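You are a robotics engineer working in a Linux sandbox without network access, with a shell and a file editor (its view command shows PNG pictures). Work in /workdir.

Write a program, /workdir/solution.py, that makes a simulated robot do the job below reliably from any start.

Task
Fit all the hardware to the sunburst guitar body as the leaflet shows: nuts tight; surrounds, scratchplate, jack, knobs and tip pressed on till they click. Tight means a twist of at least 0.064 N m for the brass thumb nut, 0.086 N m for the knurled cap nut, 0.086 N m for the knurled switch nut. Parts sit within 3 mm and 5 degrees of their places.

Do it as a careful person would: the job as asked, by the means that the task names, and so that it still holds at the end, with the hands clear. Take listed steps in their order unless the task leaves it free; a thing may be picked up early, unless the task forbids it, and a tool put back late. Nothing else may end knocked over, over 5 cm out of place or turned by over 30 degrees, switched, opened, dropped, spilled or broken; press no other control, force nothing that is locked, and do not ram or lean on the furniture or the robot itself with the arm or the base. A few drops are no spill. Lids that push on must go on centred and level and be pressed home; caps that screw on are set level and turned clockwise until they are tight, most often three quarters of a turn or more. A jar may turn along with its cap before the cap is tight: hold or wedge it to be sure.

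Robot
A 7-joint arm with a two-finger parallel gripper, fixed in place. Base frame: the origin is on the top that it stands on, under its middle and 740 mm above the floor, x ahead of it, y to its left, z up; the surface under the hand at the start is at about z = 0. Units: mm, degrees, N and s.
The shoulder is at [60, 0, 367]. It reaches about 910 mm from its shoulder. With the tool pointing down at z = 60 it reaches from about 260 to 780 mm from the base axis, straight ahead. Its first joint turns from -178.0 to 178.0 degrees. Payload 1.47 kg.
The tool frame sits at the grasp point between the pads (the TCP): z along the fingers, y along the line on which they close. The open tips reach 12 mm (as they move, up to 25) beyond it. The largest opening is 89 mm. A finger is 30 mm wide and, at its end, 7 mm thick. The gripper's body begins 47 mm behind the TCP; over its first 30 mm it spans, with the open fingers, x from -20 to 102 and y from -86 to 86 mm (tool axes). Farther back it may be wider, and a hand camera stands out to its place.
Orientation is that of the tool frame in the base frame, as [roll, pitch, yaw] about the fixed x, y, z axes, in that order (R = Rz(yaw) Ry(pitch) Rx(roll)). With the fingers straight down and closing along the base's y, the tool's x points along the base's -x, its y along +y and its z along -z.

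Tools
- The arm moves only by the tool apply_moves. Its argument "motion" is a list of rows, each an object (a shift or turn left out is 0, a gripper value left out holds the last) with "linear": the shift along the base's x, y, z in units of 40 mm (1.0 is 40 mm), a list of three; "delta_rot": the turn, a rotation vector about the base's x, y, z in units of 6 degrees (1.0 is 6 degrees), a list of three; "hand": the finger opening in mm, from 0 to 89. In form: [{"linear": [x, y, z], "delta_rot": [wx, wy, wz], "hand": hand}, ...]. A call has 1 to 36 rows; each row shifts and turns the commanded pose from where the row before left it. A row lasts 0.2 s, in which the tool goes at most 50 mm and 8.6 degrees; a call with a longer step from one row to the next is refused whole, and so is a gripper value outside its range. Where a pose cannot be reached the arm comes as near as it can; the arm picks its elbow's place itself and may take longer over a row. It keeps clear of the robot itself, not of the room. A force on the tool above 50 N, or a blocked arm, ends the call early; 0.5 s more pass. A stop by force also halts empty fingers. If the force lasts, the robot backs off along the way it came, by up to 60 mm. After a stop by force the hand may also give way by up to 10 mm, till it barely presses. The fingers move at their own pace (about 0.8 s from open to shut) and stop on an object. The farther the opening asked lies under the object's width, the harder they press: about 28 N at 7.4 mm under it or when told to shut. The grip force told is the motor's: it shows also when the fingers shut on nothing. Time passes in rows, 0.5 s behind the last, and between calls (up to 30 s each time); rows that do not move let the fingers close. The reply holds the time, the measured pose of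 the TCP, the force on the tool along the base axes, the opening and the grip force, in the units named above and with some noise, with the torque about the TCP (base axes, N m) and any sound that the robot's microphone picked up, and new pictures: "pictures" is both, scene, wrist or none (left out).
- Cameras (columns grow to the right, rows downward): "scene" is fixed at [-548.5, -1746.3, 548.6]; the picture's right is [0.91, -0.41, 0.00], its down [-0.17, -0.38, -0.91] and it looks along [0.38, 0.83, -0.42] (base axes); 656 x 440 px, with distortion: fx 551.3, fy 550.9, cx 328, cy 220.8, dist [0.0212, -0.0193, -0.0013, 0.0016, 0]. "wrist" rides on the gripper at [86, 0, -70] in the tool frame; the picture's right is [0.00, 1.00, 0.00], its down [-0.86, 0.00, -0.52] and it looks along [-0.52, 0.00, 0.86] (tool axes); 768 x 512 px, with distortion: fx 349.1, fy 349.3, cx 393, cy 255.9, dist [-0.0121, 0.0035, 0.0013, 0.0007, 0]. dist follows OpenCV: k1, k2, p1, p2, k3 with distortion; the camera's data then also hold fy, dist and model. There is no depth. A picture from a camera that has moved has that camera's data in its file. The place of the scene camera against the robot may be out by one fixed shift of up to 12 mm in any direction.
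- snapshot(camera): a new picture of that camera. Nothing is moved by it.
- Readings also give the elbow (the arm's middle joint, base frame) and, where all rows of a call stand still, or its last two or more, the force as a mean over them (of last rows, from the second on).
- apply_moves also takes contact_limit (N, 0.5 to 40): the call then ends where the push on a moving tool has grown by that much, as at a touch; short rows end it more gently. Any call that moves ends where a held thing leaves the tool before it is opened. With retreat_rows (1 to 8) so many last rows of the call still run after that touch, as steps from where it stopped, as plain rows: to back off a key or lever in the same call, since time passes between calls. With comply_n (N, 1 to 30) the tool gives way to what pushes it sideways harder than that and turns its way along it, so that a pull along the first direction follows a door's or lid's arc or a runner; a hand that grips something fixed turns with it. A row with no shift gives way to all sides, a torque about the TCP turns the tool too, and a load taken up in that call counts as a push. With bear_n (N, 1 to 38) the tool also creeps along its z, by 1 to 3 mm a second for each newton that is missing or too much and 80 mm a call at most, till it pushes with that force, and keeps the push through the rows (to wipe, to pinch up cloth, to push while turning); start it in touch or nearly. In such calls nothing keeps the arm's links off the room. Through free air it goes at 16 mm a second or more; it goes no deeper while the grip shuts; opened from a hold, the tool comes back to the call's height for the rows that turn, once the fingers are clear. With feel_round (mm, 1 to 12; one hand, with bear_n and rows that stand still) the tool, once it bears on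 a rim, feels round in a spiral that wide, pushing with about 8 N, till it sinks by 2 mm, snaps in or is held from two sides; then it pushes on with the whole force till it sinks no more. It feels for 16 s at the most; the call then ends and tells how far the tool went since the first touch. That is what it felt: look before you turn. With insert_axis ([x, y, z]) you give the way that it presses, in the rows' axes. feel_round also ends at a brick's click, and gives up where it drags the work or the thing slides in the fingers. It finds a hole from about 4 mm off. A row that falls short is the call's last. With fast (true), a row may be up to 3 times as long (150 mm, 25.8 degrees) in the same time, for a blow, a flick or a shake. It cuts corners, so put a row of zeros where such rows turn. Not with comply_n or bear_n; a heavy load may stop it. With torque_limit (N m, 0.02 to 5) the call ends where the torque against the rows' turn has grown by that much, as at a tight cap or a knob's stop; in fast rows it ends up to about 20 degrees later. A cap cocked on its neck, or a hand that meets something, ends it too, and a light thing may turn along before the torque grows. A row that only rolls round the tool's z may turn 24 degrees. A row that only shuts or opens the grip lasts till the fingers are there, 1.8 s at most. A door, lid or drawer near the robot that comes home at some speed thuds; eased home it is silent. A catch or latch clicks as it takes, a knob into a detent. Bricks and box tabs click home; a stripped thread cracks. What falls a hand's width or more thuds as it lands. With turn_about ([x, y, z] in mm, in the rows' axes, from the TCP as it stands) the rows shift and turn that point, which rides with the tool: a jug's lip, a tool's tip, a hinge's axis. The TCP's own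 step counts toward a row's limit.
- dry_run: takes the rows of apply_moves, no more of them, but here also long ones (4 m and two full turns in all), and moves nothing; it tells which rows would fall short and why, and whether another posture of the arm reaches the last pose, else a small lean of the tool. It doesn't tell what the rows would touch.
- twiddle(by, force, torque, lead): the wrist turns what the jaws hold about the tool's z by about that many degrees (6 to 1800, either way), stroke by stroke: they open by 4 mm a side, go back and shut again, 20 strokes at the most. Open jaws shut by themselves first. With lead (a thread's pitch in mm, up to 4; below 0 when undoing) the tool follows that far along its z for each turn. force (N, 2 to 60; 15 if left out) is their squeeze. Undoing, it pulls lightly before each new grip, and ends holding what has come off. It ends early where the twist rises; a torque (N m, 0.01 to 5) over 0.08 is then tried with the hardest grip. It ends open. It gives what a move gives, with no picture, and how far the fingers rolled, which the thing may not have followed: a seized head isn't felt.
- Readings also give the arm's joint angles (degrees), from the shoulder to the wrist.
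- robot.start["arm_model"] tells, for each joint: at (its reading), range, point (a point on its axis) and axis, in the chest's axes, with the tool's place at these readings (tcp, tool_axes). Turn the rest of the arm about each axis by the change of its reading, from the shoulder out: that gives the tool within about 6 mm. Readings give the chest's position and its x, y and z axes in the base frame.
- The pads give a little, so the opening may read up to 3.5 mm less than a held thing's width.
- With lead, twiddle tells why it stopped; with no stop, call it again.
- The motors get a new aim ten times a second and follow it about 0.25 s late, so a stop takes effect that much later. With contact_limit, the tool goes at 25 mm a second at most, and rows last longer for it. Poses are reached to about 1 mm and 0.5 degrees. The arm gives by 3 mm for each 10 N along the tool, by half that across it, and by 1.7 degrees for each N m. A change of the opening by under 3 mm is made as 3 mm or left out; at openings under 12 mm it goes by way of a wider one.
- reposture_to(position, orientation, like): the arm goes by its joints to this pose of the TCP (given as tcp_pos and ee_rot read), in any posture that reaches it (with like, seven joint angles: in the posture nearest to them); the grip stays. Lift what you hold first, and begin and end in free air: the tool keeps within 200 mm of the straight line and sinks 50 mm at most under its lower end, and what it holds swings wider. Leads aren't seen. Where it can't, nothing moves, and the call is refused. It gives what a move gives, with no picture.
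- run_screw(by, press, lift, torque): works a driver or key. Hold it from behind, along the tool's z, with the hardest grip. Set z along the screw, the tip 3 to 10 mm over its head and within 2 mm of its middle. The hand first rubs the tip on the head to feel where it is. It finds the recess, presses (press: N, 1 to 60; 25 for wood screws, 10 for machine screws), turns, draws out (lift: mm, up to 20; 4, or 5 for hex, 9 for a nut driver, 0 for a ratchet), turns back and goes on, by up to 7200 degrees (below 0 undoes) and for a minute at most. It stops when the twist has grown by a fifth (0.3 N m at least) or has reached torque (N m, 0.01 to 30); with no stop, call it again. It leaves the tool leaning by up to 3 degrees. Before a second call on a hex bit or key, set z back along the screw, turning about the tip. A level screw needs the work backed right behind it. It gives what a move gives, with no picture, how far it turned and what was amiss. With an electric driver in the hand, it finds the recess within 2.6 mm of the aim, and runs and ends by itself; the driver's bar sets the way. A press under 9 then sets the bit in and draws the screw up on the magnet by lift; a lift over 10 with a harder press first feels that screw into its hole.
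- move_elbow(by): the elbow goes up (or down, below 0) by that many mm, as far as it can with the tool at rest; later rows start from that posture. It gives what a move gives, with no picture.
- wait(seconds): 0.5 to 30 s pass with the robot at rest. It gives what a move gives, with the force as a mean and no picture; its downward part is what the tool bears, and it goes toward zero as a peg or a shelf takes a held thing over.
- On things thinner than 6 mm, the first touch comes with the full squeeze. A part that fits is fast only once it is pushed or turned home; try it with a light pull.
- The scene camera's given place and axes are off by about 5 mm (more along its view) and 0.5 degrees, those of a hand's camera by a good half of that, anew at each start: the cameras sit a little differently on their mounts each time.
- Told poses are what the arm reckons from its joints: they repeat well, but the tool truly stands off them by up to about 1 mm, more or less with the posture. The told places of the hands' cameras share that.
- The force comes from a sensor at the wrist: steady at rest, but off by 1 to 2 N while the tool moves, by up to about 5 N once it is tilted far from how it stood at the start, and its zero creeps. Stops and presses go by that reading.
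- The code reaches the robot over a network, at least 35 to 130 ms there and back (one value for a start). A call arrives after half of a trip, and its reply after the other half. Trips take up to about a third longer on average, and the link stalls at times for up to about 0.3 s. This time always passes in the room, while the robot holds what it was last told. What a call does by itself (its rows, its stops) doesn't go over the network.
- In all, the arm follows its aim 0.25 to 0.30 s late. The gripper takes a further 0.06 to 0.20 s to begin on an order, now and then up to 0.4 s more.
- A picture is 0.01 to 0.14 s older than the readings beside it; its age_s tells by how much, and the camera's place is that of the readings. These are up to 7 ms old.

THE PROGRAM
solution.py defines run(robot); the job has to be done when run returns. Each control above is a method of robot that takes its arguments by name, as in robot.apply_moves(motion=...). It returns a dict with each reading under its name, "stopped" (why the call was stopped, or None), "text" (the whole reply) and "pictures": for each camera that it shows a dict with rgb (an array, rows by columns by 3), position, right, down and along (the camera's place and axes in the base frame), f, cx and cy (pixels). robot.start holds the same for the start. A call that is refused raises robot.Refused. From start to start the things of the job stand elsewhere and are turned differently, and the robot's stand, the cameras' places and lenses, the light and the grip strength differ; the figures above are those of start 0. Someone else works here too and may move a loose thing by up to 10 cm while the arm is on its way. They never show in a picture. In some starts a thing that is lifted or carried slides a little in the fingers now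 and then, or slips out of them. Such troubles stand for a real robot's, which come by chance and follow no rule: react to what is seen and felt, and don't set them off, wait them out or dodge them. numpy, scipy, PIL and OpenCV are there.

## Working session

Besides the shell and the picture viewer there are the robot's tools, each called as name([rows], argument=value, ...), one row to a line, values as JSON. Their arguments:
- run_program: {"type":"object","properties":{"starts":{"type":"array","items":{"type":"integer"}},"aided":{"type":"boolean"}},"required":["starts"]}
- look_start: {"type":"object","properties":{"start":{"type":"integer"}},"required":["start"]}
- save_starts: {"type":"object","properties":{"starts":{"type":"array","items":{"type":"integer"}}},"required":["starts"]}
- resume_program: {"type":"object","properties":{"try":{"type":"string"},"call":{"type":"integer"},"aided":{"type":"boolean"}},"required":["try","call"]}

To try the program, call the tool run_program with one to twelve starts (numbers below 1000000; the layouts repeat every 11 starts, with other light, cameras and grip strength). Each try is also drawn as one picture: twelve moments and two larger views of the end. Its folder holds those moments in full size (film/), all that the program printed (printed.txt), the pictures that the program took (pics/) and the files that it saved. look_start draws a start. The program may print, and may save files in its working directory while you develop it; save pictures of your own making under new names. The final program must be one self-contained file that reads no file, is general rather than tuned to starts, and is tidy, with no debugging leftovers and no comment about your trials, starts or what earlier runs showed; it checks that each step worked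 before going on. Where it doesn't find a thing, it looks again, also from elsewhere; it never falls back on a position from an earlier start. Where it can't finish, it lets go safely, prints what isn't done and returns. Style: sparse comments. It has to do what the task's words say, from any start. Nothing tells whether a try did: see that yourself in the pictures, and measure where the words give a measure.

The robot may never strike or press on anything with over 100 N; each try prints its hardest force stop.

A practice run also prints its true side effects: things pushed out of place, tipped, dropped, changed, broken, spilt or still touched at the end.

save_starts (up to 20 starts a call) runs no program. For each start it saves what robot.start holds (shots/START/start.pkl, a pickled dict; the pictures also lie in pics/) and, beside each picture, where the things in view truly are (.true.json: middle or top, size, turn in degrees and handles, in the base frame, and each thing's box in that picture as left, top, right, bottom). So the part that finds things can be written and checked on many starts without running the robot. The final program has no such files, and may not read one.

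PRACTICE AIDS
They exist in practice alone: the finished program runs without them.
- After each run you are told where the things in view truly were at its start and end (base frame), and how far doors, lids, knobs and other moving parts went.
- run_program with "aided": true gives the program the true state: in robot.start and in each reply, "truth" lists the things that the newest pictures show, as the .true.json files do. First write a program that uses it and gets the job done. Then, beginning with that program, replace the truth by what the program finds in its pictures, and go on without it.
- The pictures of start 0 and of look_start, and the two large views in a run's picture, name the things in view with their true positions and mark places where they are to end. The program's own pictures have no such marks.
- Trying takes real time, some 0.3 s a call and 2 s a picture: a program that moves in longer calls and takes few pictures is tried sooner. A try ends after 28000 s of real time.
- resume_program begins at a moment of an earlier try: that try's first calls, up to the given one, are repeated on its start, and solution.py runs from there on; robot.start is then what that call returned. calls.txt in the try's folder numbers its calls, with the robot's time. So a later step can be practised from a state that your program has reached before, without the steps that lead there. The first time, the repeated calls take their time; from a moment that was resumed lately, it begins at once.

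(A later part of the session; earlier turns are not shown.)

View /workdir/pics/t.jpg

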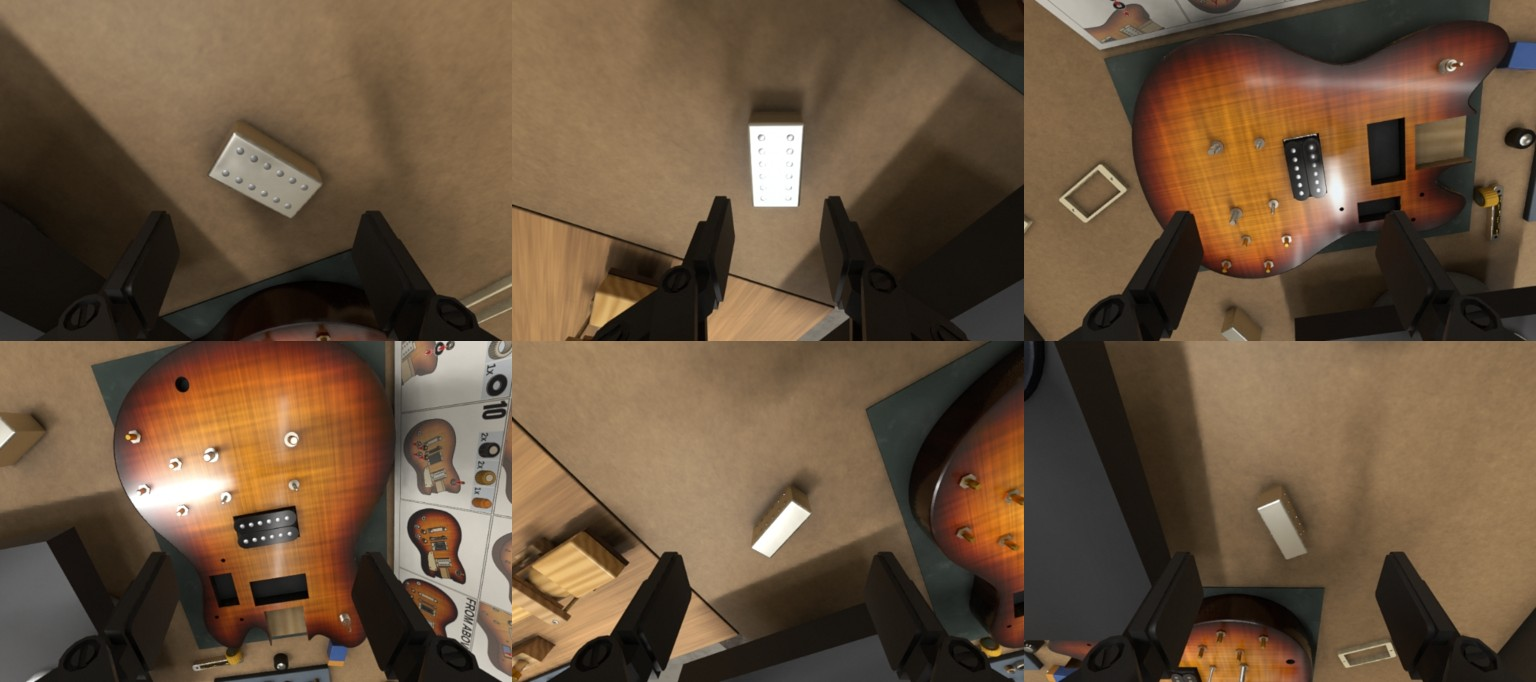

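```bash
cd /workdir && ls src dev && wc -l src/*.py
```

```text
dev:
_all.py
ba.py
base.py
build.py
cal0.pkl
cal1.pkl
cal10.pkl
cal2.pkl
cal3.pkl
cal4.pkl
cal5.pkl
cal6.pkl
cal7.pkl
cal8.pkl
cal9.pkl
cam.py
common.py
ed.py
found0.pkl
found1.pkl
found10.pkl
found2.pkl
found3.pkl
found4.pkl
found5.pkl
found6.pkl
found7.pkl
found8.pkl
found9.pkl
g2.pkl
guitar_fit.py
hooks.py
lib.py
mktruth.py
mon.sh
mon.txt
reach.pkl
sh.sh
src_030
t_bar.py
t_plan.py
t_room.py
t_stock.py
t_travel.py
t_why.py
truth.pkl
truths.py
v1.py
v2.py
v3.py
v4.py
v5.py
v6.py
v7.py
x1.py
x10.py
x11.py
x12.py
x2.py
x3.py
x4.py
x5.py
x6.py
x7.py
x8.py
x9.py

src:
a_geom.py
b_vision.py
c_models.py
d_find.py
d_search.py
e_arm.py
f_bench.py
g_scout.py
h_grips.py
i_hand.py
j_job.py
   266 src/a_geom.py
   149 src/b_vision.py
   142 src/c_models.py
    70 src/d_find.py
   221 src/d_search.py
   182 src/e_arm.py
   249 src/f_bench.py
   159 src/g_scout.py
   226 src/h_grips.py
   137 src/i_hand.py
   264 src/j_job.py
  2065 total
```

```bash
cd /workdir && cat src/a_geom.py src/b_vision.py src/c_models.py
```

```text
"""Fits the hardware to the sunburst guitar body, in the leaflet's order."""
import contextlib
import functools
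import heapq
import itertools
import math
import re

import cv2
import numpy as np
from scipy import ndimage
from scipy.optimize import least_squares
from scipy.spatial import cKDTree
from scipy.spatial.transform import Rotation

X, Y, Z = np.eye(3)


class GiveUp(Exception):
    """The job can't be finished."""


class Setback(Exception):
    """One attempt at a step has failed."""


class OutOfReach(Setback):
    """The robot is in its own way at a part's place."""


# ---------------------------------------------------------------- geometry

def vec(*values):
    return np.array(values, float)


def unit(v):
    return v / np.maximum(np.linalg.norm(v, axis=-1, keepdims=True), 1e-9)


def norm(v):
    return float(np.linalg.norm(v))


def turn(axis, degrees):
    return cv2.Rodrigues(unit(np.asarray(axis, float)) * math.radians(degrees))[0]


def rotvec(R):
    return Rotation.from_matrix(R).as_rotvec(degrees=True)


def from_rotvec(degrees):
    return cv2.Rodrigues(np.radians(np.asarray(degrees, float)))[0]


def wrap(degrees, period=360):
    return (degrees + period / 2) % period - period / 2


def heading(v):
    return math.degrees(math.atan2(v[1], v[0]))


def angle(a, b):
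    return math.degrees(math.atan2(norm(np.cross(a, b)), np.dot(a, b)))


def swing(a, b):
    """The least rotation that takes direction a to direction b."""
    axis = np.cross(a, b)
    if norm(axis) < 1e-9:
        axis = np.cross(a, X if abs(a[0]) < 0.9 else Y)
    return turn(axis, angle(a, b))


class Pose:
    def __init__(self, p=(0, 0, 0), R=np.eye(3)):
        self.p, self.R = np.array(p, float), np.array(R, float)

    def __matmul__(self, other):
        return Pose(self(other.p), self.R @ other.R)

    def __call__(self, points):
        return np.asarray(points, float) @ self.R.T + self.p

    def inv(self):
        return Pose(-self.p @ self.R, self.R.T)

    def local(self, points):
        return (np.asarray(points, float) - self.p) @ self.R

    def shifted(self, d):
        return Pose(self.p + d, self.R)

    def nudged(self, step):
        return Pose(self.p + step[:3], from_rotvec(step[3:]) @ self.R)

    @property
    def axis(self):
        return self.R[:, 2]

    @property
    def yaw(self):
        return heading(self.R[:, 0])

    @property
    def tilt(self):
        return angle(self.axis, Z)


def flat(x, y, z, yaw=0.):
    return Pose((x, y, z), turn(Z, yaw))


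# ---------------------------------------------------------------- solid models

def circle(r, x=0., y=0.):
    a = np.linspace(0, 2 * math.pi, 48, endpoint=False)
    return np.c_[x + r * np.cos(a), y + r * np.sin(a)]


def box(dx, dy, x=0., y=0., r=0.):
    corners = np.array([[1, 1], [-1, 1], [-1, -1], [1, -1]]) * [dx / 2 - r, dy / 2 - r] + [x, y]
    if not r:
        return corners
    a = np.radians(np.arange(4)[:, None] * 90 + np.linspace(0, 90, 7))
    return (corners[:, None] + r * np.stack([np.cos(a), np.sin(a)], -1)).reshape(-1, 2)


def resample(outline, spacing):
    """Evenly spread points and tangents along a closed outline."""
    side = np.roll(outline, -1, 0) - outline
    length = np.linalg.norm(side, axis=1)
    ends = np.cumsum(length)
    count = max(8, round(ends[-1] / spacing))
    s = (np.arange(count) + 0.5) * ends[-1] / count
    i = np.searchsorted(ends, s)
    return outline[i] + side[i] * (1 - (ends[i] - s) / length[i])[:, None], unit(side[i])


def within(points, outline):
    contour = outline.astype(np.float32)
    return np.array([cv2.pointPolygonTest(contour, (p[0], p[1]), False) > 0 for p in points], bool)


def inside(outline, spacing):
    """A grid of points within an outline."""
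    low, high = outline.min(0), outline.max(0)
    grid = np.stack(np.meshgrid(*[np.arange(a + spacing / 2, b, spacing) for a, b in zip(low, high)]), -1).reshape(-1, 2)
    return grid[within(grid, outline)]


def level(points, z):
    return np.c_[points, np.full(len(points), float(z))]


def prism(z0, z1, outline, spacing):
    """Points on the top and the walls of a prism."""
    rim = resample(outline, spacing)[0]
    walls = [level(rim, z) for z in np.linspace(z0, z1, 2 + int((z1 - z0) / spacing / 2))]
    return np.vstack(walls + [level(inside(outline, spacing), z1)])


class Shape:
    """Stacked prisms (z0, z1, outline) less hollows, with lines drawn on it (z, outline) and a cone (z0, z1, r0, r1)."""
    CELL = 0.5
    MARCH = vec(1.2, 2, 3, 4, 5.5, 7, 9, 12, 15, 19, 24, 30)

    def __init__(self, solids, hollows=(), lines=(), cone=None, spacing=2.):
        self.spacing, solids = spacing, list(solids)
        rims = [(z, outline) for z0, z1, outline in solids + list(hollows) for z in (z0, z1)] + list(lines)
        self.walls = []
        for z0, z1, outline in solids + list(hollows):
            side = unit(np.roll(outline, -1, 0) - outline)
            count = round((z1 - z0) / spacing)
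            self.walls.append(([level(outline, z0 + (k + 0.5) * (z1 - z0) / count) for k in range(count)],
                               level(side[:, ::-1] * [1, -1], 0), (side * np.roll(side, 1, 0)).sum(1) < 0.7, level(0 * side, 1)))
        if cone:
            z0, z1, r0, r1 = cone
            rims.append((z1, circle(r1)))
            steps = np.linspace((z0, r0), (z1, r1), 1 + round(2 * (z1 - z0)))
            solids += [(a[0], b[0], circle((a[1] + b[1]) / 2)) for a, b in zip(steps, steps[1:])]
            self.walls.append(([level(circle(r), z) for z, r in steps[1::2]], level(circle(z1 - z0), r0 - r1),
                               np.zeros(48, bool), unit(level(circle(r1 - r0), z1 - z0))))
        traced = [(z, *resample(outline, spacing)) for z, outline in rims]
        self.points = np.vstack([level(points, z) for z, points, _ in traced])
        self.tangents = np.vstack([level(tangents, 0) for _, _, tangents in traced])
        self.low, self.high = self.points.min(0), self.points.max(0)
        self.centre = (self.low + self.high) / 2
        self.radius = float(np.linalg.norm(self.points - self.centre, axis=1).max())
        self.origin = self.low - 2 * self.CELL
        size = np.ceil((self.high - self.origin) / self.CELL).astype(int) + 3
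        self.cells = np.zeros(size[::-1], bool)
        heights = self.origin[2] + np.arange(size[2]) * self.CELL
        for value, group in ((True, solids), (False, hollows)):
            for z0, z1, outline in group:
                mask = np.zeros(size[[1, 0]], np.uint8)
                cv2.fillPoly(mask, [np.round((outline - self.origin[:2]) / self.CELL * 16).astype(np.int32)], 1, shift=4)
                layers = (heights > z0 - 0.26) & (heights < z1 + 0.26)
                self.cells[layers] = np.where(mask > 0, value, self.cells[layers])
        self.core = ndimage.binary_erosion(self.cells, np.ones((3, 3, 3)))
        self.skin = np.vstack([prism(z0, z1, outline, 2.) for z0, z1, outline in solids if z1 - z0 > 1] + [self.points])
        self.bulk, self.flesh = self.some(self.core), self.some(self.cells & ~self.core)

    def some(self, cells):
        points = np.argwhere(cells)[:, ::-1] * self.CELL + self.origin
        return np.random.default_rng(0).permutation(points)[:300]

    def index(self, points):
        i = np.clip(np.round((points - self.origin) / self.CELL).astype(int), 0, np.array(self.core.shape[::-1]) - 1)
        return i[..., 2], i[..., 1], i[..., 0]

    def holds(self, points):
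        return self.core[self.index(points)]

    def covers(self, points):
        return self.cells[self.index(points)]

    def edges(self, eye):
        """Points and tangents of the edges seen from eye, all in the shape's own frame."""
        points, tangents = [self.points], [self.tangents]
        for rings, normals, sharp, slopes in self.walls:
            for ring in rings:
                front = ((eye - ring) * normals).sum(1) > 0
                turning = sharp | (front != np.roll(front, 1))
                points.append(ring[turning])
                tangents.append(slopes[turning])
        points, tangents = np.vstack(points), np.vstack(tangents)
        way = unit(eye - points)
        seen = ~self.holds(points[:, None] + way[:, None] * self.MARCH[:, None]).any(1)
        seen &= np.abs((way * tangents).sum(1)) < 0.97
        return points[seen], tangents[seen]


class Rolled:
    """A shape turned over onto another face, with the origin amid that face."""
    MARCH = Shape.MARCH

    def __init__(self, shape, R):
        self.shape, self.spacing, self.radius = shape, shape.spacing, shape.radius
        self.pose = Pose(-R @ shape.centre * [1, 1, 0] - Z * (shape.points @ R[2]).min(), R)
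        self.points, self.skin, self.bulk, self.flesh = map(self.pose, (shape.points, shape.skin, shape.bulk, shape.flesh))
        self.low, self.high, self.centre = self.points.min(0), self.points.max(0), self.pose(shape.centre)

    def holds(self, points):
        return self.shape.holds(self.pose.local(points))

    def covers(self, points):
        return self.shape.covers(self.pose.local(points))

    def edges(self, eye):
        points, tangents = self.shape.edges(self.pose.local(eye))
        return self.pose(points), tangents @ self.pose.R.T


class Group:
    """Shapes with their poses, to be fitted as one; what lies below their common floor is hidden."""

    def __init__(self, members):
        self.members = members

    def edges(self, eye):
        found = [(pose, *shape.edges(pose.local(eye))) for shape, pose in self.members]
        points, ways = np.vstack([pose(points) for pose, points, _ in found]), np.vstack([ways @ pose.R.T for pose, _, ways in found])
        return points[points[:, 2] > -0.1], ways[points[:, 2] > -0.1]


# ---------------------------------------------------------------- pictures

SHOULDER = vec(60, 0, 367)
MAST = vec(-102, 168)
STAND_BLOCKS = [prism(70, 102, box(275, 345, 2.5, 42.5), 5), prism(0, 70, circle(120), 8),
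                prism(102, 460, circle(72, 60, 0), 15), prism(102, 600, circle(32, *MAST), 15)]


def reach(width):
    """How far the fingertips stand beyond the TCP at this opening."""
    return math.sqrt(55 ** 2 - (width / 2 - 8.9) ** 2) - 30


def finger_blocks(width):
    """Corner points of the pad, knuckle and link of either finger, in the tool frame."""
    tip, y = reach(width), width / 2
    pad = list(itertools.product((-15.5, 15.5), (y - 0.3, y + 7.3), (tip + 0.3, tip - 50)))
    knuckle = list(itertools.product((-15.5, 15.5), (y, y + 13), (tip - 18, tip - 60)))
    link = list(itertools.product((-19, 19), (y + 3, y + 21), (tip - 42, tip - 60)))
    link += list(itertools.product((-19, 19), (15, y + 48), (-62, -70)))
    return [vec(*block) * [1, side, 1] for block in (pad, knuckle, link) for side in (1, -1)]


class View:
    """One picture of the wrist camera. The mount is its correction: three shifts and three turns."""
    NOMINAL = Pose((86, 0, -70), vec((0, -0.8557, -0.5175), (1, 0, 0), (0, -0.5175, 0.8557)))

    def __init__(self, picture, width, mount):
        self.rgb, self.width = picture['rgb'], width
        self.size = vec(*self.rgb.shape[1::-1])
        self.focal = vec(picture['f'], picture.get('fy', picture['f']))
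        self.middle = vec(picture['cx'], picture['cy'])
        self.lens = np.array(picture.get('dist', np.zeros(5)), float)
        u, _, v = np.linalg.svd(vec(picture['right'], picture['down'], picture['along']).T)
        self.told = Pose(picture['position'], u @ v)
        self.tool = self.told @ self.NOMINAL.inv()
        self.image = cv2.GaussianBlur(np.sqrt(self.rgb.astype(np.float32) + 8) * 16, (0, 0), 0.8)
        self.grey = float(np.median(self.rgb[::4, ::4, 1])) + 5
        self.calibrate(mount)

    def calibrate(self, mount, mask=True):
        self.pose = self.told @ Pose(mount[:3], from_rotvec(mount[3:]))
        if mask:
            hidden = np.zeros(self.rgb.shape[:2], np.uint8)
            for block in [self.tool(block) for block in finger_blocks(self.width)] + STAND_BLOCKS:
                block = block[self.pose.local(block)[:, 2] > 20]
                if len(block) > 2:
                    cv2.fillConvexPoly(hidden, cv2.convexHull(self.project(block).astype(np.int32)), 1)
            hidden[-14:] = hidden[:2] = hidden[:, :2] = hidden[:, -2:] = 1
            self.margin = cv2.distanceTransform(1 - hidden, cv2.DIST_L2, 3)

    def project(self, points):
        q = self.pose.local(points)
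        depth = np.maximum(q[..., 2], 1.)
        x, y = q[..., 0] / depth, q[..., 1] / depth
        k1, k2, p1, p2, k3 = self.lens
        r2 = np.minimum(x * x + y * y, 4)
        gain = 1 + r2 * (k1 + r2 * (k2 + r2 * k3))
        return np.stack([x * gain + 2 * p1 * x * y + p2 * (r2 + 2 * x * x),
                         y * gain + p1 * (r2 + 2 * y * y) + 2 * p2 * x * y], -1) * self.focal + self.middle

    def clearance(self, pixels):
        """Distance in pixels from the fingers and from the picture's border."""
        i = np.clip(pixels + 0.5, 0, self.size - 1).astype(int)
        return self.margin[i[..., 1], i[..., 0]]

    def scale(self, point):
        """Pixels per millimetre at that point."""
        return self.focal[0] / max(self.pose.local(point)[2], 1.)

    def sample(self, pixels, image=None):
        pixels = pixels.astype(np.float32)
        return cv2.remap(self.image if image is None else image, pixels[..., 0], pixels[..., 1],
                         cv2.INTER_LINEAR, borderMode=cv2.BORDER_REPLICATE)

    def outline(self, shape, pose, others=()):
        """The shape's visible edge points in space and in the picture, with their normals there."""
        points, tangents = shape.edges(pose.local(self.pose.p))
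        points, tangents = pose(points), tangents @ pose.R.T
        pixels = self.project(points)
        seen = self.clearance(pixels) > 2
        way = unit(self.pose.p - points)
        for other, at in others:
            offset = at(other.centre) - points
            along = (offset * way).sum(1)
            near = seen & (np.linalg.norm(offset - along[:, None] * way, axis=1) < other.radius)
            if near.any():
                steps = np.maximum(along[near, None] + np.linspace(-1, 1, 40) * other.radius, 1.)
                seen[near] = ~other.holds(at.local(points[near, None] + way[near, None] * steps[..., None])).any(1)
        points, tangents, pixels = points[seen], tangents[seen], pixels[seen]
        run = (self.project(points + 0.1 * tangents) - pixels) * 10
        weights = np.minimum(np.linalg.norm(run, axis=1) / self.scale(pose.p), 1)
        return points, pixels, unit(run)[:, ::-1] * [1, -1], weights

    def match(self, pixels, normals, span):
        """For each point, the offset along its normal to the likeliest edge, and that edge's worth (0 to 1)."""
        steps = np.arange(-math.ceil(span) - 2, math.ceil(span) + 2.1, 0.5)
        line = pixels[:, None] + normals[:, None] * steps[:, None]
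        side = normals[:, None, ::-1] * [1, -1]
        left, mid, right = self.sample(line - side), self.sample(line), self.sample(line + side)
        profile = (left + mid + right) / 3
        across = np.linalg.norm(profile[:, 3:] - profile[:, :-3], axis=2) / 1.5
        along = np.linalg.norm(right - left, axis=2) / 2
        along = (along[:, 1:-2] + along[:, 2:-1]) / 2
        steps = steps[1:-2] + 0.25
        before, here, after = across[:, :-2], across[:, 1:-1], across[:, 2:]
        worth = here ** 2 / (here ** 2 + 3 * along[:, 1:-1] ** 2 + 4 ** 2)
        worth *= (here >= before) & (here > after) & (self.clearance(line[:, 2:-3]) > 1)
        offsets = steps[1:-1] + 0.25 * (after - before) / np.maximum(2 * here - before - after, 1e-3)
        offsets = np.where(worth > 0, offsets, 0)
        best = np.argmax(worth * (1 + here / 40) ** 0.5 * np.exp(-0.5 * (offsets / (0.6 * span)) ** 2), 1)
        rows = np.arange(len(best))
        return offsets[rows, best], worth[rows, best]


PLANAR = np.eye(6)[[0, 1, 5]]


def fit(shape, pose, views, spans=(6, 4, 3, 2, 2), free=np.eye(6), others=(), stiffness=(0.05,) * 6):
    """Moves a shape till its edges lie on those in the pictures; returns the pose and the share of edges found."""
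    start, score = pose, 0.
    for span in spans:
        rows, errors, weights, total = [], [], [], 1e-6
        for view in views:
            points, pixels, normals, weight = view.outline(shape, pose, others)
            if len(points) < 4:
                continue
            offsets, worth = view.match(pixels, normals, span)
            q = view.pose.local(points)
            slope = np.c_[normals, -(normals * q[:, :2]).sum(1) / q[:, 2]] * view.focal[0] / q[:, 2:]
            slope = slope @ view.pose.R.T
            rows.append(np.c_[slope, np.radians(np.cross(points - pose.p, slope))])
            errors.append(offsets)
            weights.append(weight * worth)
            total += weight.sum()
        if not rows:
            return pose, 0.
        rows, errors, weights = np.vstack(rows) @ free.T, np.concatenate(errors), np.concatenate(weights)
        gone = free @ np.r_[pose.p - start.p, rotvec(pose.R @ start.R.T)]
        spring = np.abs(free) @ np.asarray(stiffness, float)
        step = np.zeros(len(free))
        for _ in range(4):
            w = weights / (1 + ((errors - rows @ step) / (0.3 * span)) ** 2)
            step = np.linalg.solve(rows.T @ (rows * w[:, None]) + np.diag(spring + 0.3), rows.T @ (w * errors) - spring * gone)
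        score = float((weights * np.exp(-0.5 * ((errors - rows @ step) / 0.8) ** 2)).sum() / total)
        pose = pose.nudged(step @ free)
    return pose, score


# ---------------------------------------------------------------- the guitar body
# Its frame: the origin lies on the top face amid the bridge pickup's cavity, x points to the neck.

TOP = 45.
BODY = vec((-191, 0), (-178, 70), (-157, 107), (-130, 130), (-97, 144), (-56, 145), (-23, 134), (11, 114), (38, 100),
           (61, 96), (95, 104), (128, 113), (155, 115), (186, 110), (204, 99), (208, 83), (202, 70), (179, 50),
           (173, 36), (179, 26), (179, -27), (159, -31), (145, -44), (155, -56), (176, -68), (179, -78), (169, -95),
           (145, -107), (125, -109), (91, -102), (54, -94), (28, -100), (-6, -120), (-43, -139), (-80, -145),
           (-117, -137), (-151, -115), (-174, -81), (-188, -41))[::-1]
PICKUPS, BATTERY, JACK, SWITCH = ((0, 0), (90, 0)), (78, -69), (-158, -52), (148, 78)
POSTS, STUDS = ((-44, 37), (-44, -37)), ((-90, 41), (-90, -41))
VOLUMES, TONES = ((-88, -80), (-38, -88)), ((-122, -112), (-68, -122))
PLATE_HOLES = ((34, -60), (128, -58), (118, -90))
CAVITIES = [box(39.1, 71.1, *xy) for xy in PICKUPS] + [box(50.1, 28.3, *BATTERY)]
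HOLES = [circle(6.45, *JACK)] + [circle(2.35, *xy) for xy in PLATE_HOLES]
OPENINGS = Shape([], lines=[(0, outline) for outline in CAVITIES + HOLES])
POST = Shape([(0, 3, circle(5.5)), (3, 22, circle(2))], cone=(22, 24, 2, 1.2), spacing=1)
STUD = Shape([(0, 3, circle(7)), (3, 21, circle(4))], cone=(21, 24, 4, 2.8), spacing=1)
SHAFT = Shape([(3, 13.5, circle(3))], cone=(13.5, 15.4, 3, 2), spacing=1)
TOGGLE = Shape([(0, 9, circle(6)), (9, 11, circle(5)), (11, 24, circle(1.7))], spacing=1)
FIXTURES = [(shape, flat(*xy, 0)) for shape, places in ((POST, POSTS), (STUD, STUDS), (SHAFT, VOLUMES + TONES), (TOGGLE, [SWITCH]))
            for xy in places]
FIXTURES += [(Shape([], lines=[(0, outline - outline.mean(0))]), flat(*outline.mean(0), 0)) for outline in CAVITIES + HOLES]


# ---------------------------------------------------------------- the hardware
# Each part's frame has its origin amid the underside and z up, as the part sits on the guitar.

def dots(z, r, places):
    return [(z, circle(r, *xy)) for xy in places]


POLES = list(itertools.product((-9.5, 9.5), np.arange(-2.5, 3) * 10.1))
PLATE_CENTRE = vec(80, -74)
PLATE_PEGS = vec(*PLATE_HOLES) - PLATE_CENTRE
PLATE_OUTLINE = vec((-55.6, 23.4), (-54.2, 4.5), (-52.3, 1.4), (-30, -13.7), (25, -23), (46.5, -24.8), (49.7, -23.5),
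                    (51.8, -20.4), (58, 3.7), (56.4, 22.7), (54, 25), (-54, 25))
THUMB_NUT = Shape([(0, 5.8, circle(9.7))], [(0, 5.8, circle(2.4))], spacing=1.2)
CAP_NUT = Shape([(0, 9.8, circle(8.9))], [(0, 9, circle(4.4))], cone=(9.8, 11.8, 8.9, 7.6), spacing=1.2)
SWITCH_NUT = Shape([(0, 7.6, circle(9.6))], [(0, 7.6, circle(6.4))], spacing=1.2)
WASHER = Shape([(0, 2.4, circle(15.8))], [(0, 2.4, circle(6.6))], spacing=1.5)
KNOB = Shape([(0, 14.2, circle(12.3))], [(0, 11, circle(3.4))], dots(15, 7, [(0, 0)]), spacing=1.5)
TIP = Shape([(0, 14, circle(5.8))], [(0, 11, circle(2))], cone=(14, 17, 5.8, 3.6), spacing=1)
JACK_CUP = Shape([(0, 14.5, circle(6)), (14.5, 16.7, circle(12.7)), (16.7, 20, circle(6.2)), (20, 22, circle(4.5))],
                 [(10, 22, circle(2.9))], spacing=1.2)
BRIDGE = Shape([(0, 10.5, box(12.6, 89.6, r=5))], [(0, 10.5, circle(2.1, 0, y)) for y in (-37, 37)], [(10.5, box(8, 63))])
TAILPIECE = Shape([(0, 13, box(18, 102, r=7))], [(0, 13, circle(4.3, 0, y)) for y in (-41, 41)])
NICKEL_PICKUP = Shape([(0, 24.6, box(37.2, 69.2))], lines=dots(25.4, 2.6, POLES))
BLACK_PICKUP = Shape([(0, 1.5, box(38, 70))] + [(1.5, 25.3, box(18.6, 70, x, r=9.2)) for x in (-9.5, 9.5)],
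                     lines=dots(25.8, 2.6, POLES))
SURROUND = Shape([(0, 8, box(46, 90, r=3))], [(0, 8, box(39, 71))], dots(8, 2, [(0, -40.5), (0, 40.5)]))
BATTERY_BLOCK = Shape([(0, 17, box(45, 26, -1.5))], lines=[(17, box(12.5, 26, 14.75))])
SCRATCHPLATE = Shape([(0, 10, circle(2, *xy)) for xy in PLATE_PEGS] + [(10, 12.5, PLATE_OUTLINE)], lines=dots(12.7, 2.5, PLATE_PEGS))

PEGS = zip(itertools.product((-52, 0, 52), (78, 26, -26, -78)), (5, 8.6, 6.5, 6, 0, 6, 6, 5, 6, 8.6, 6.5, 5),
           (1.4, 5.5, 3.5, 2.6, 0, 2.6, 2.6, 1.6, 2.6, 5.5, 3.5, 1.6))
TRAY = Shape([(0, 10, box(153, 204.5)), (10, 24, circle(9.5, 0, 78))]
             + [solid for xy, collar, pin in PEGS if pin for solid in ((10, 17, circle(collar, *xy)), (17, 21, circle(pin, *xy)))],
             [(10, 24, circle(7, 0, 78))])


class Band:
    """Where the pads can hold a part: an upright line from z0 to z1, amid faces that lie across the heading."""

    def __init__(self, width, z0, z1, across=None, at=(0, 0), slide=0):
        self.width, self.line = width, level(np.tile(at, (20, 1)), 0) + Z * np.linspace(z0, z1, 20)[:, None]
        self.sides = range(0, 360, 15) if across is None else (across - 90, across + 90)
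        self.slide = slide


class Kind:
    """A sort of part. It looks the same after a turn by period (0: round), and may lie at these tilts.

    In a plain grip the fingertips reach down to a height between the two given as tips.
    The tints bound the shares of the colour cues. A long part may fall over by these rolls.
    """

    def __init__(self, name, shape, count, band, tips, tints, period=0, tilts=(0,), rolls=()):
        self.name, self.shape, self.count, self.band, self.tips = name, shape, count, band, tips
        self.tints, self.period, self.tilts, self.upright = tints, period, tilts, self
        foot = shape.points[shape.points[:, 2] < 0.6]
        self.topple = math.degrees(math.atan2(np.abs(foot[:, :2]).max(0).min(), shape.bulk[:, 2].mean()))
        self.toppled = [self.rolled(roll) for roll in rolls]

    def rolled(self, roll):
        """The kind as it lies after so much of a roll about its length; tipping it towards x rolls it back."""
        shape = Rolled(self.shape, turn(Y, -roll) @ turn(Z, self.band.sides[0] + 90))
        width, length, height = shape.high - shape.low
        kind = Kind(self.name, shape, 0, Band(width, 1, height - 1, 0, slide=length / 5), (1.5, 4), self.tints, 360)
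        kind.upright = self
        return kind


PALE = dict(warm=(0, 0.2), dark=(0, 0.3), blue=(0, 0.2))
BLACK = dict(warm=(0, 0.15), dark=(0.35, 1))
GOLD = dict(warm=(0.35, 1), red=(0, 0.3))
KINDS = {kind.name: kind for kind in (
    Kind('thumb nut', THUMB_NUT, 2, Band(19.5, 0.3, 5.5), (0, 3), GOLD, tilts=(0, 22)),
    Kind('tailpiece', TAILPIECE, 1, Band(18, 1, 12, 0, slide=24), (2, 8), PALE, 180, rolls=(90, 180)),
    Kind('bridge', BRIDGE, 1, Band(13, 1, 10, 0, slide=24), (1.5, 6), dict(dark=(0, 0.4), blue=(0, 0.2)), 180, rolls=(90, 180)),
    Kind('cap nut', CAP_NUT, 2, Band(17.8, 0.5, 9.5), (2, 6), PALE, tilts=(0, 22, 90, 180)),
    Kind('black pickup', BLACK_PICKUP, 1, Band(38, 2, 25, 0, slide=12), (17.5, 20), BLACK, 180, rolls=(90, 180)),
    Kind('nickel pickup', NICKEL_PICKUP, 1, Band(38, 2, 24, 0, slide=12), (17.5, 20), PALE, 180, rolls=(90, 180)),
    Kind('surround', SURROUND, 2, Band(46, 0.5, 7.5, 0, slide=20), (1.5, 4), PALE, 180),
    Kind('jack', JACK_CUP, 1, Band(25.4, 14.5, 16.7), (10.5, 12.5), PALE, tilts=(0, 22, 70)),
    Kind('battery', BATTERY_BLOCK, 1, Band(26, 1, 16, 90, slide=8), (11, 13), dict(blue=(0.2, 1)), 360, rolls=(90,)),
    Kind('scratchplate', SCRATCHPLATE, 1, Band(40.4, 10, 12.5, 90, (-35, 4.8), 3), (7, 9), PALE, 360),
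    Kind('washer', WASHER, 1, Band(31.6, 0.2, 2.4), (-1.5, 1), BLACK, tilts=(0, 22)),
    Kind('switch nut', SWITCH_NUT, 1, Band(19.3, 0.3, 7.4), (1.5, 4.5), PALE, tilts=(0, 22)),
    Kind('gold knob', KNOB, 2, Band(24.6, 0.5, 14), (4, 9), GOLD, tilts=(0, 22, 90, 180)),
    Kind('black knob', KNOB, 2, Band(24.6, 0.5, 14), (4, 9), BLACK, tilts=(0, 22, 90, 180)),
    Kind('tip', TIP, 1, Band(11.6, 0.5, 14), (5, 9), dict(warm=(0.4, 1), red=(0.4, 1)), tilts=(0, 90, 180)))}


class Seat:
    """A part's place on the guitar. It meets its seat at the height entry, and is carried down to the height drop.

    It is then screwed on by a thread (pitch, torque), or pressed home at one of some spots with the fingers so far open.
    """

    def __init__(self, name, xy, z, entry, drop=0., thread=None, spots=(), opening=0, clicks=True):
        self.kind, self.place, self.entry, self.drop = KINDS[name], flat(*xy, z), entry, drop
        self.thread, self.opening, self.clicks = thread, opening, clicks and bool(spots)
        self.spots = [self.place([*spot, self.kind.shape.high[2]]) for spot in spots]
        self.sweep = 75 if thread else 30 if spots and not self.kind.period else 0


MIDDLE = [(0, 0)]
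SEATS = ([Seat('thumb nut', xy, 3, 21, 4, thread=(0.7, 0.1)) for xy in POSTS]
         + [Seat('tailpiece', (-90, 0), 3, 21), Seat('bridge', (-44, 0), 9, 15)]
         + [Seat('cap nut', xy, 16, 8, 6, thread=(1, 0.125)) for xy in STUDS]
         + [Seat('black pickup', PICKUPS[0], -16, 16), Seat('nickel pickup', PICKUPS[1], -16, 16)]
         + [Seat('surround', xy, 0, 10, spots=MIDDLE, opening=75) for xy in PICKUPS]
         + [Seat('jack', JACK, -13.3, 13.3, 4, spots=MIDDLE),
            Seat('battery', BATTERY, -16, 16, 6.5, spots=((0, 0), (8, 0), (-8, 0)), clicks=False),
            Seat('scratchplate', PLATE_CENTRE, -6.5, 6.5, 1, spots=((13, 5), (-22, 9), (38, 5))),
            Seat('washer', SWITCH, 0, 11, 3), Seat('switch nut', SWITCH, 2.4, 8.6, 5, thread=(1, 0.125))]
         + [Seat('gold knob', xy, 3.3, 12, spots=MIDDLE) for xy in VOLUMES]
         + [Seat('black knob', xy, 3.3, 12, spots=MIDDLE) for xy in TONES]
         + [Seat('tip', SWITCH, 14, 10, spots=MIDDLE)])
```

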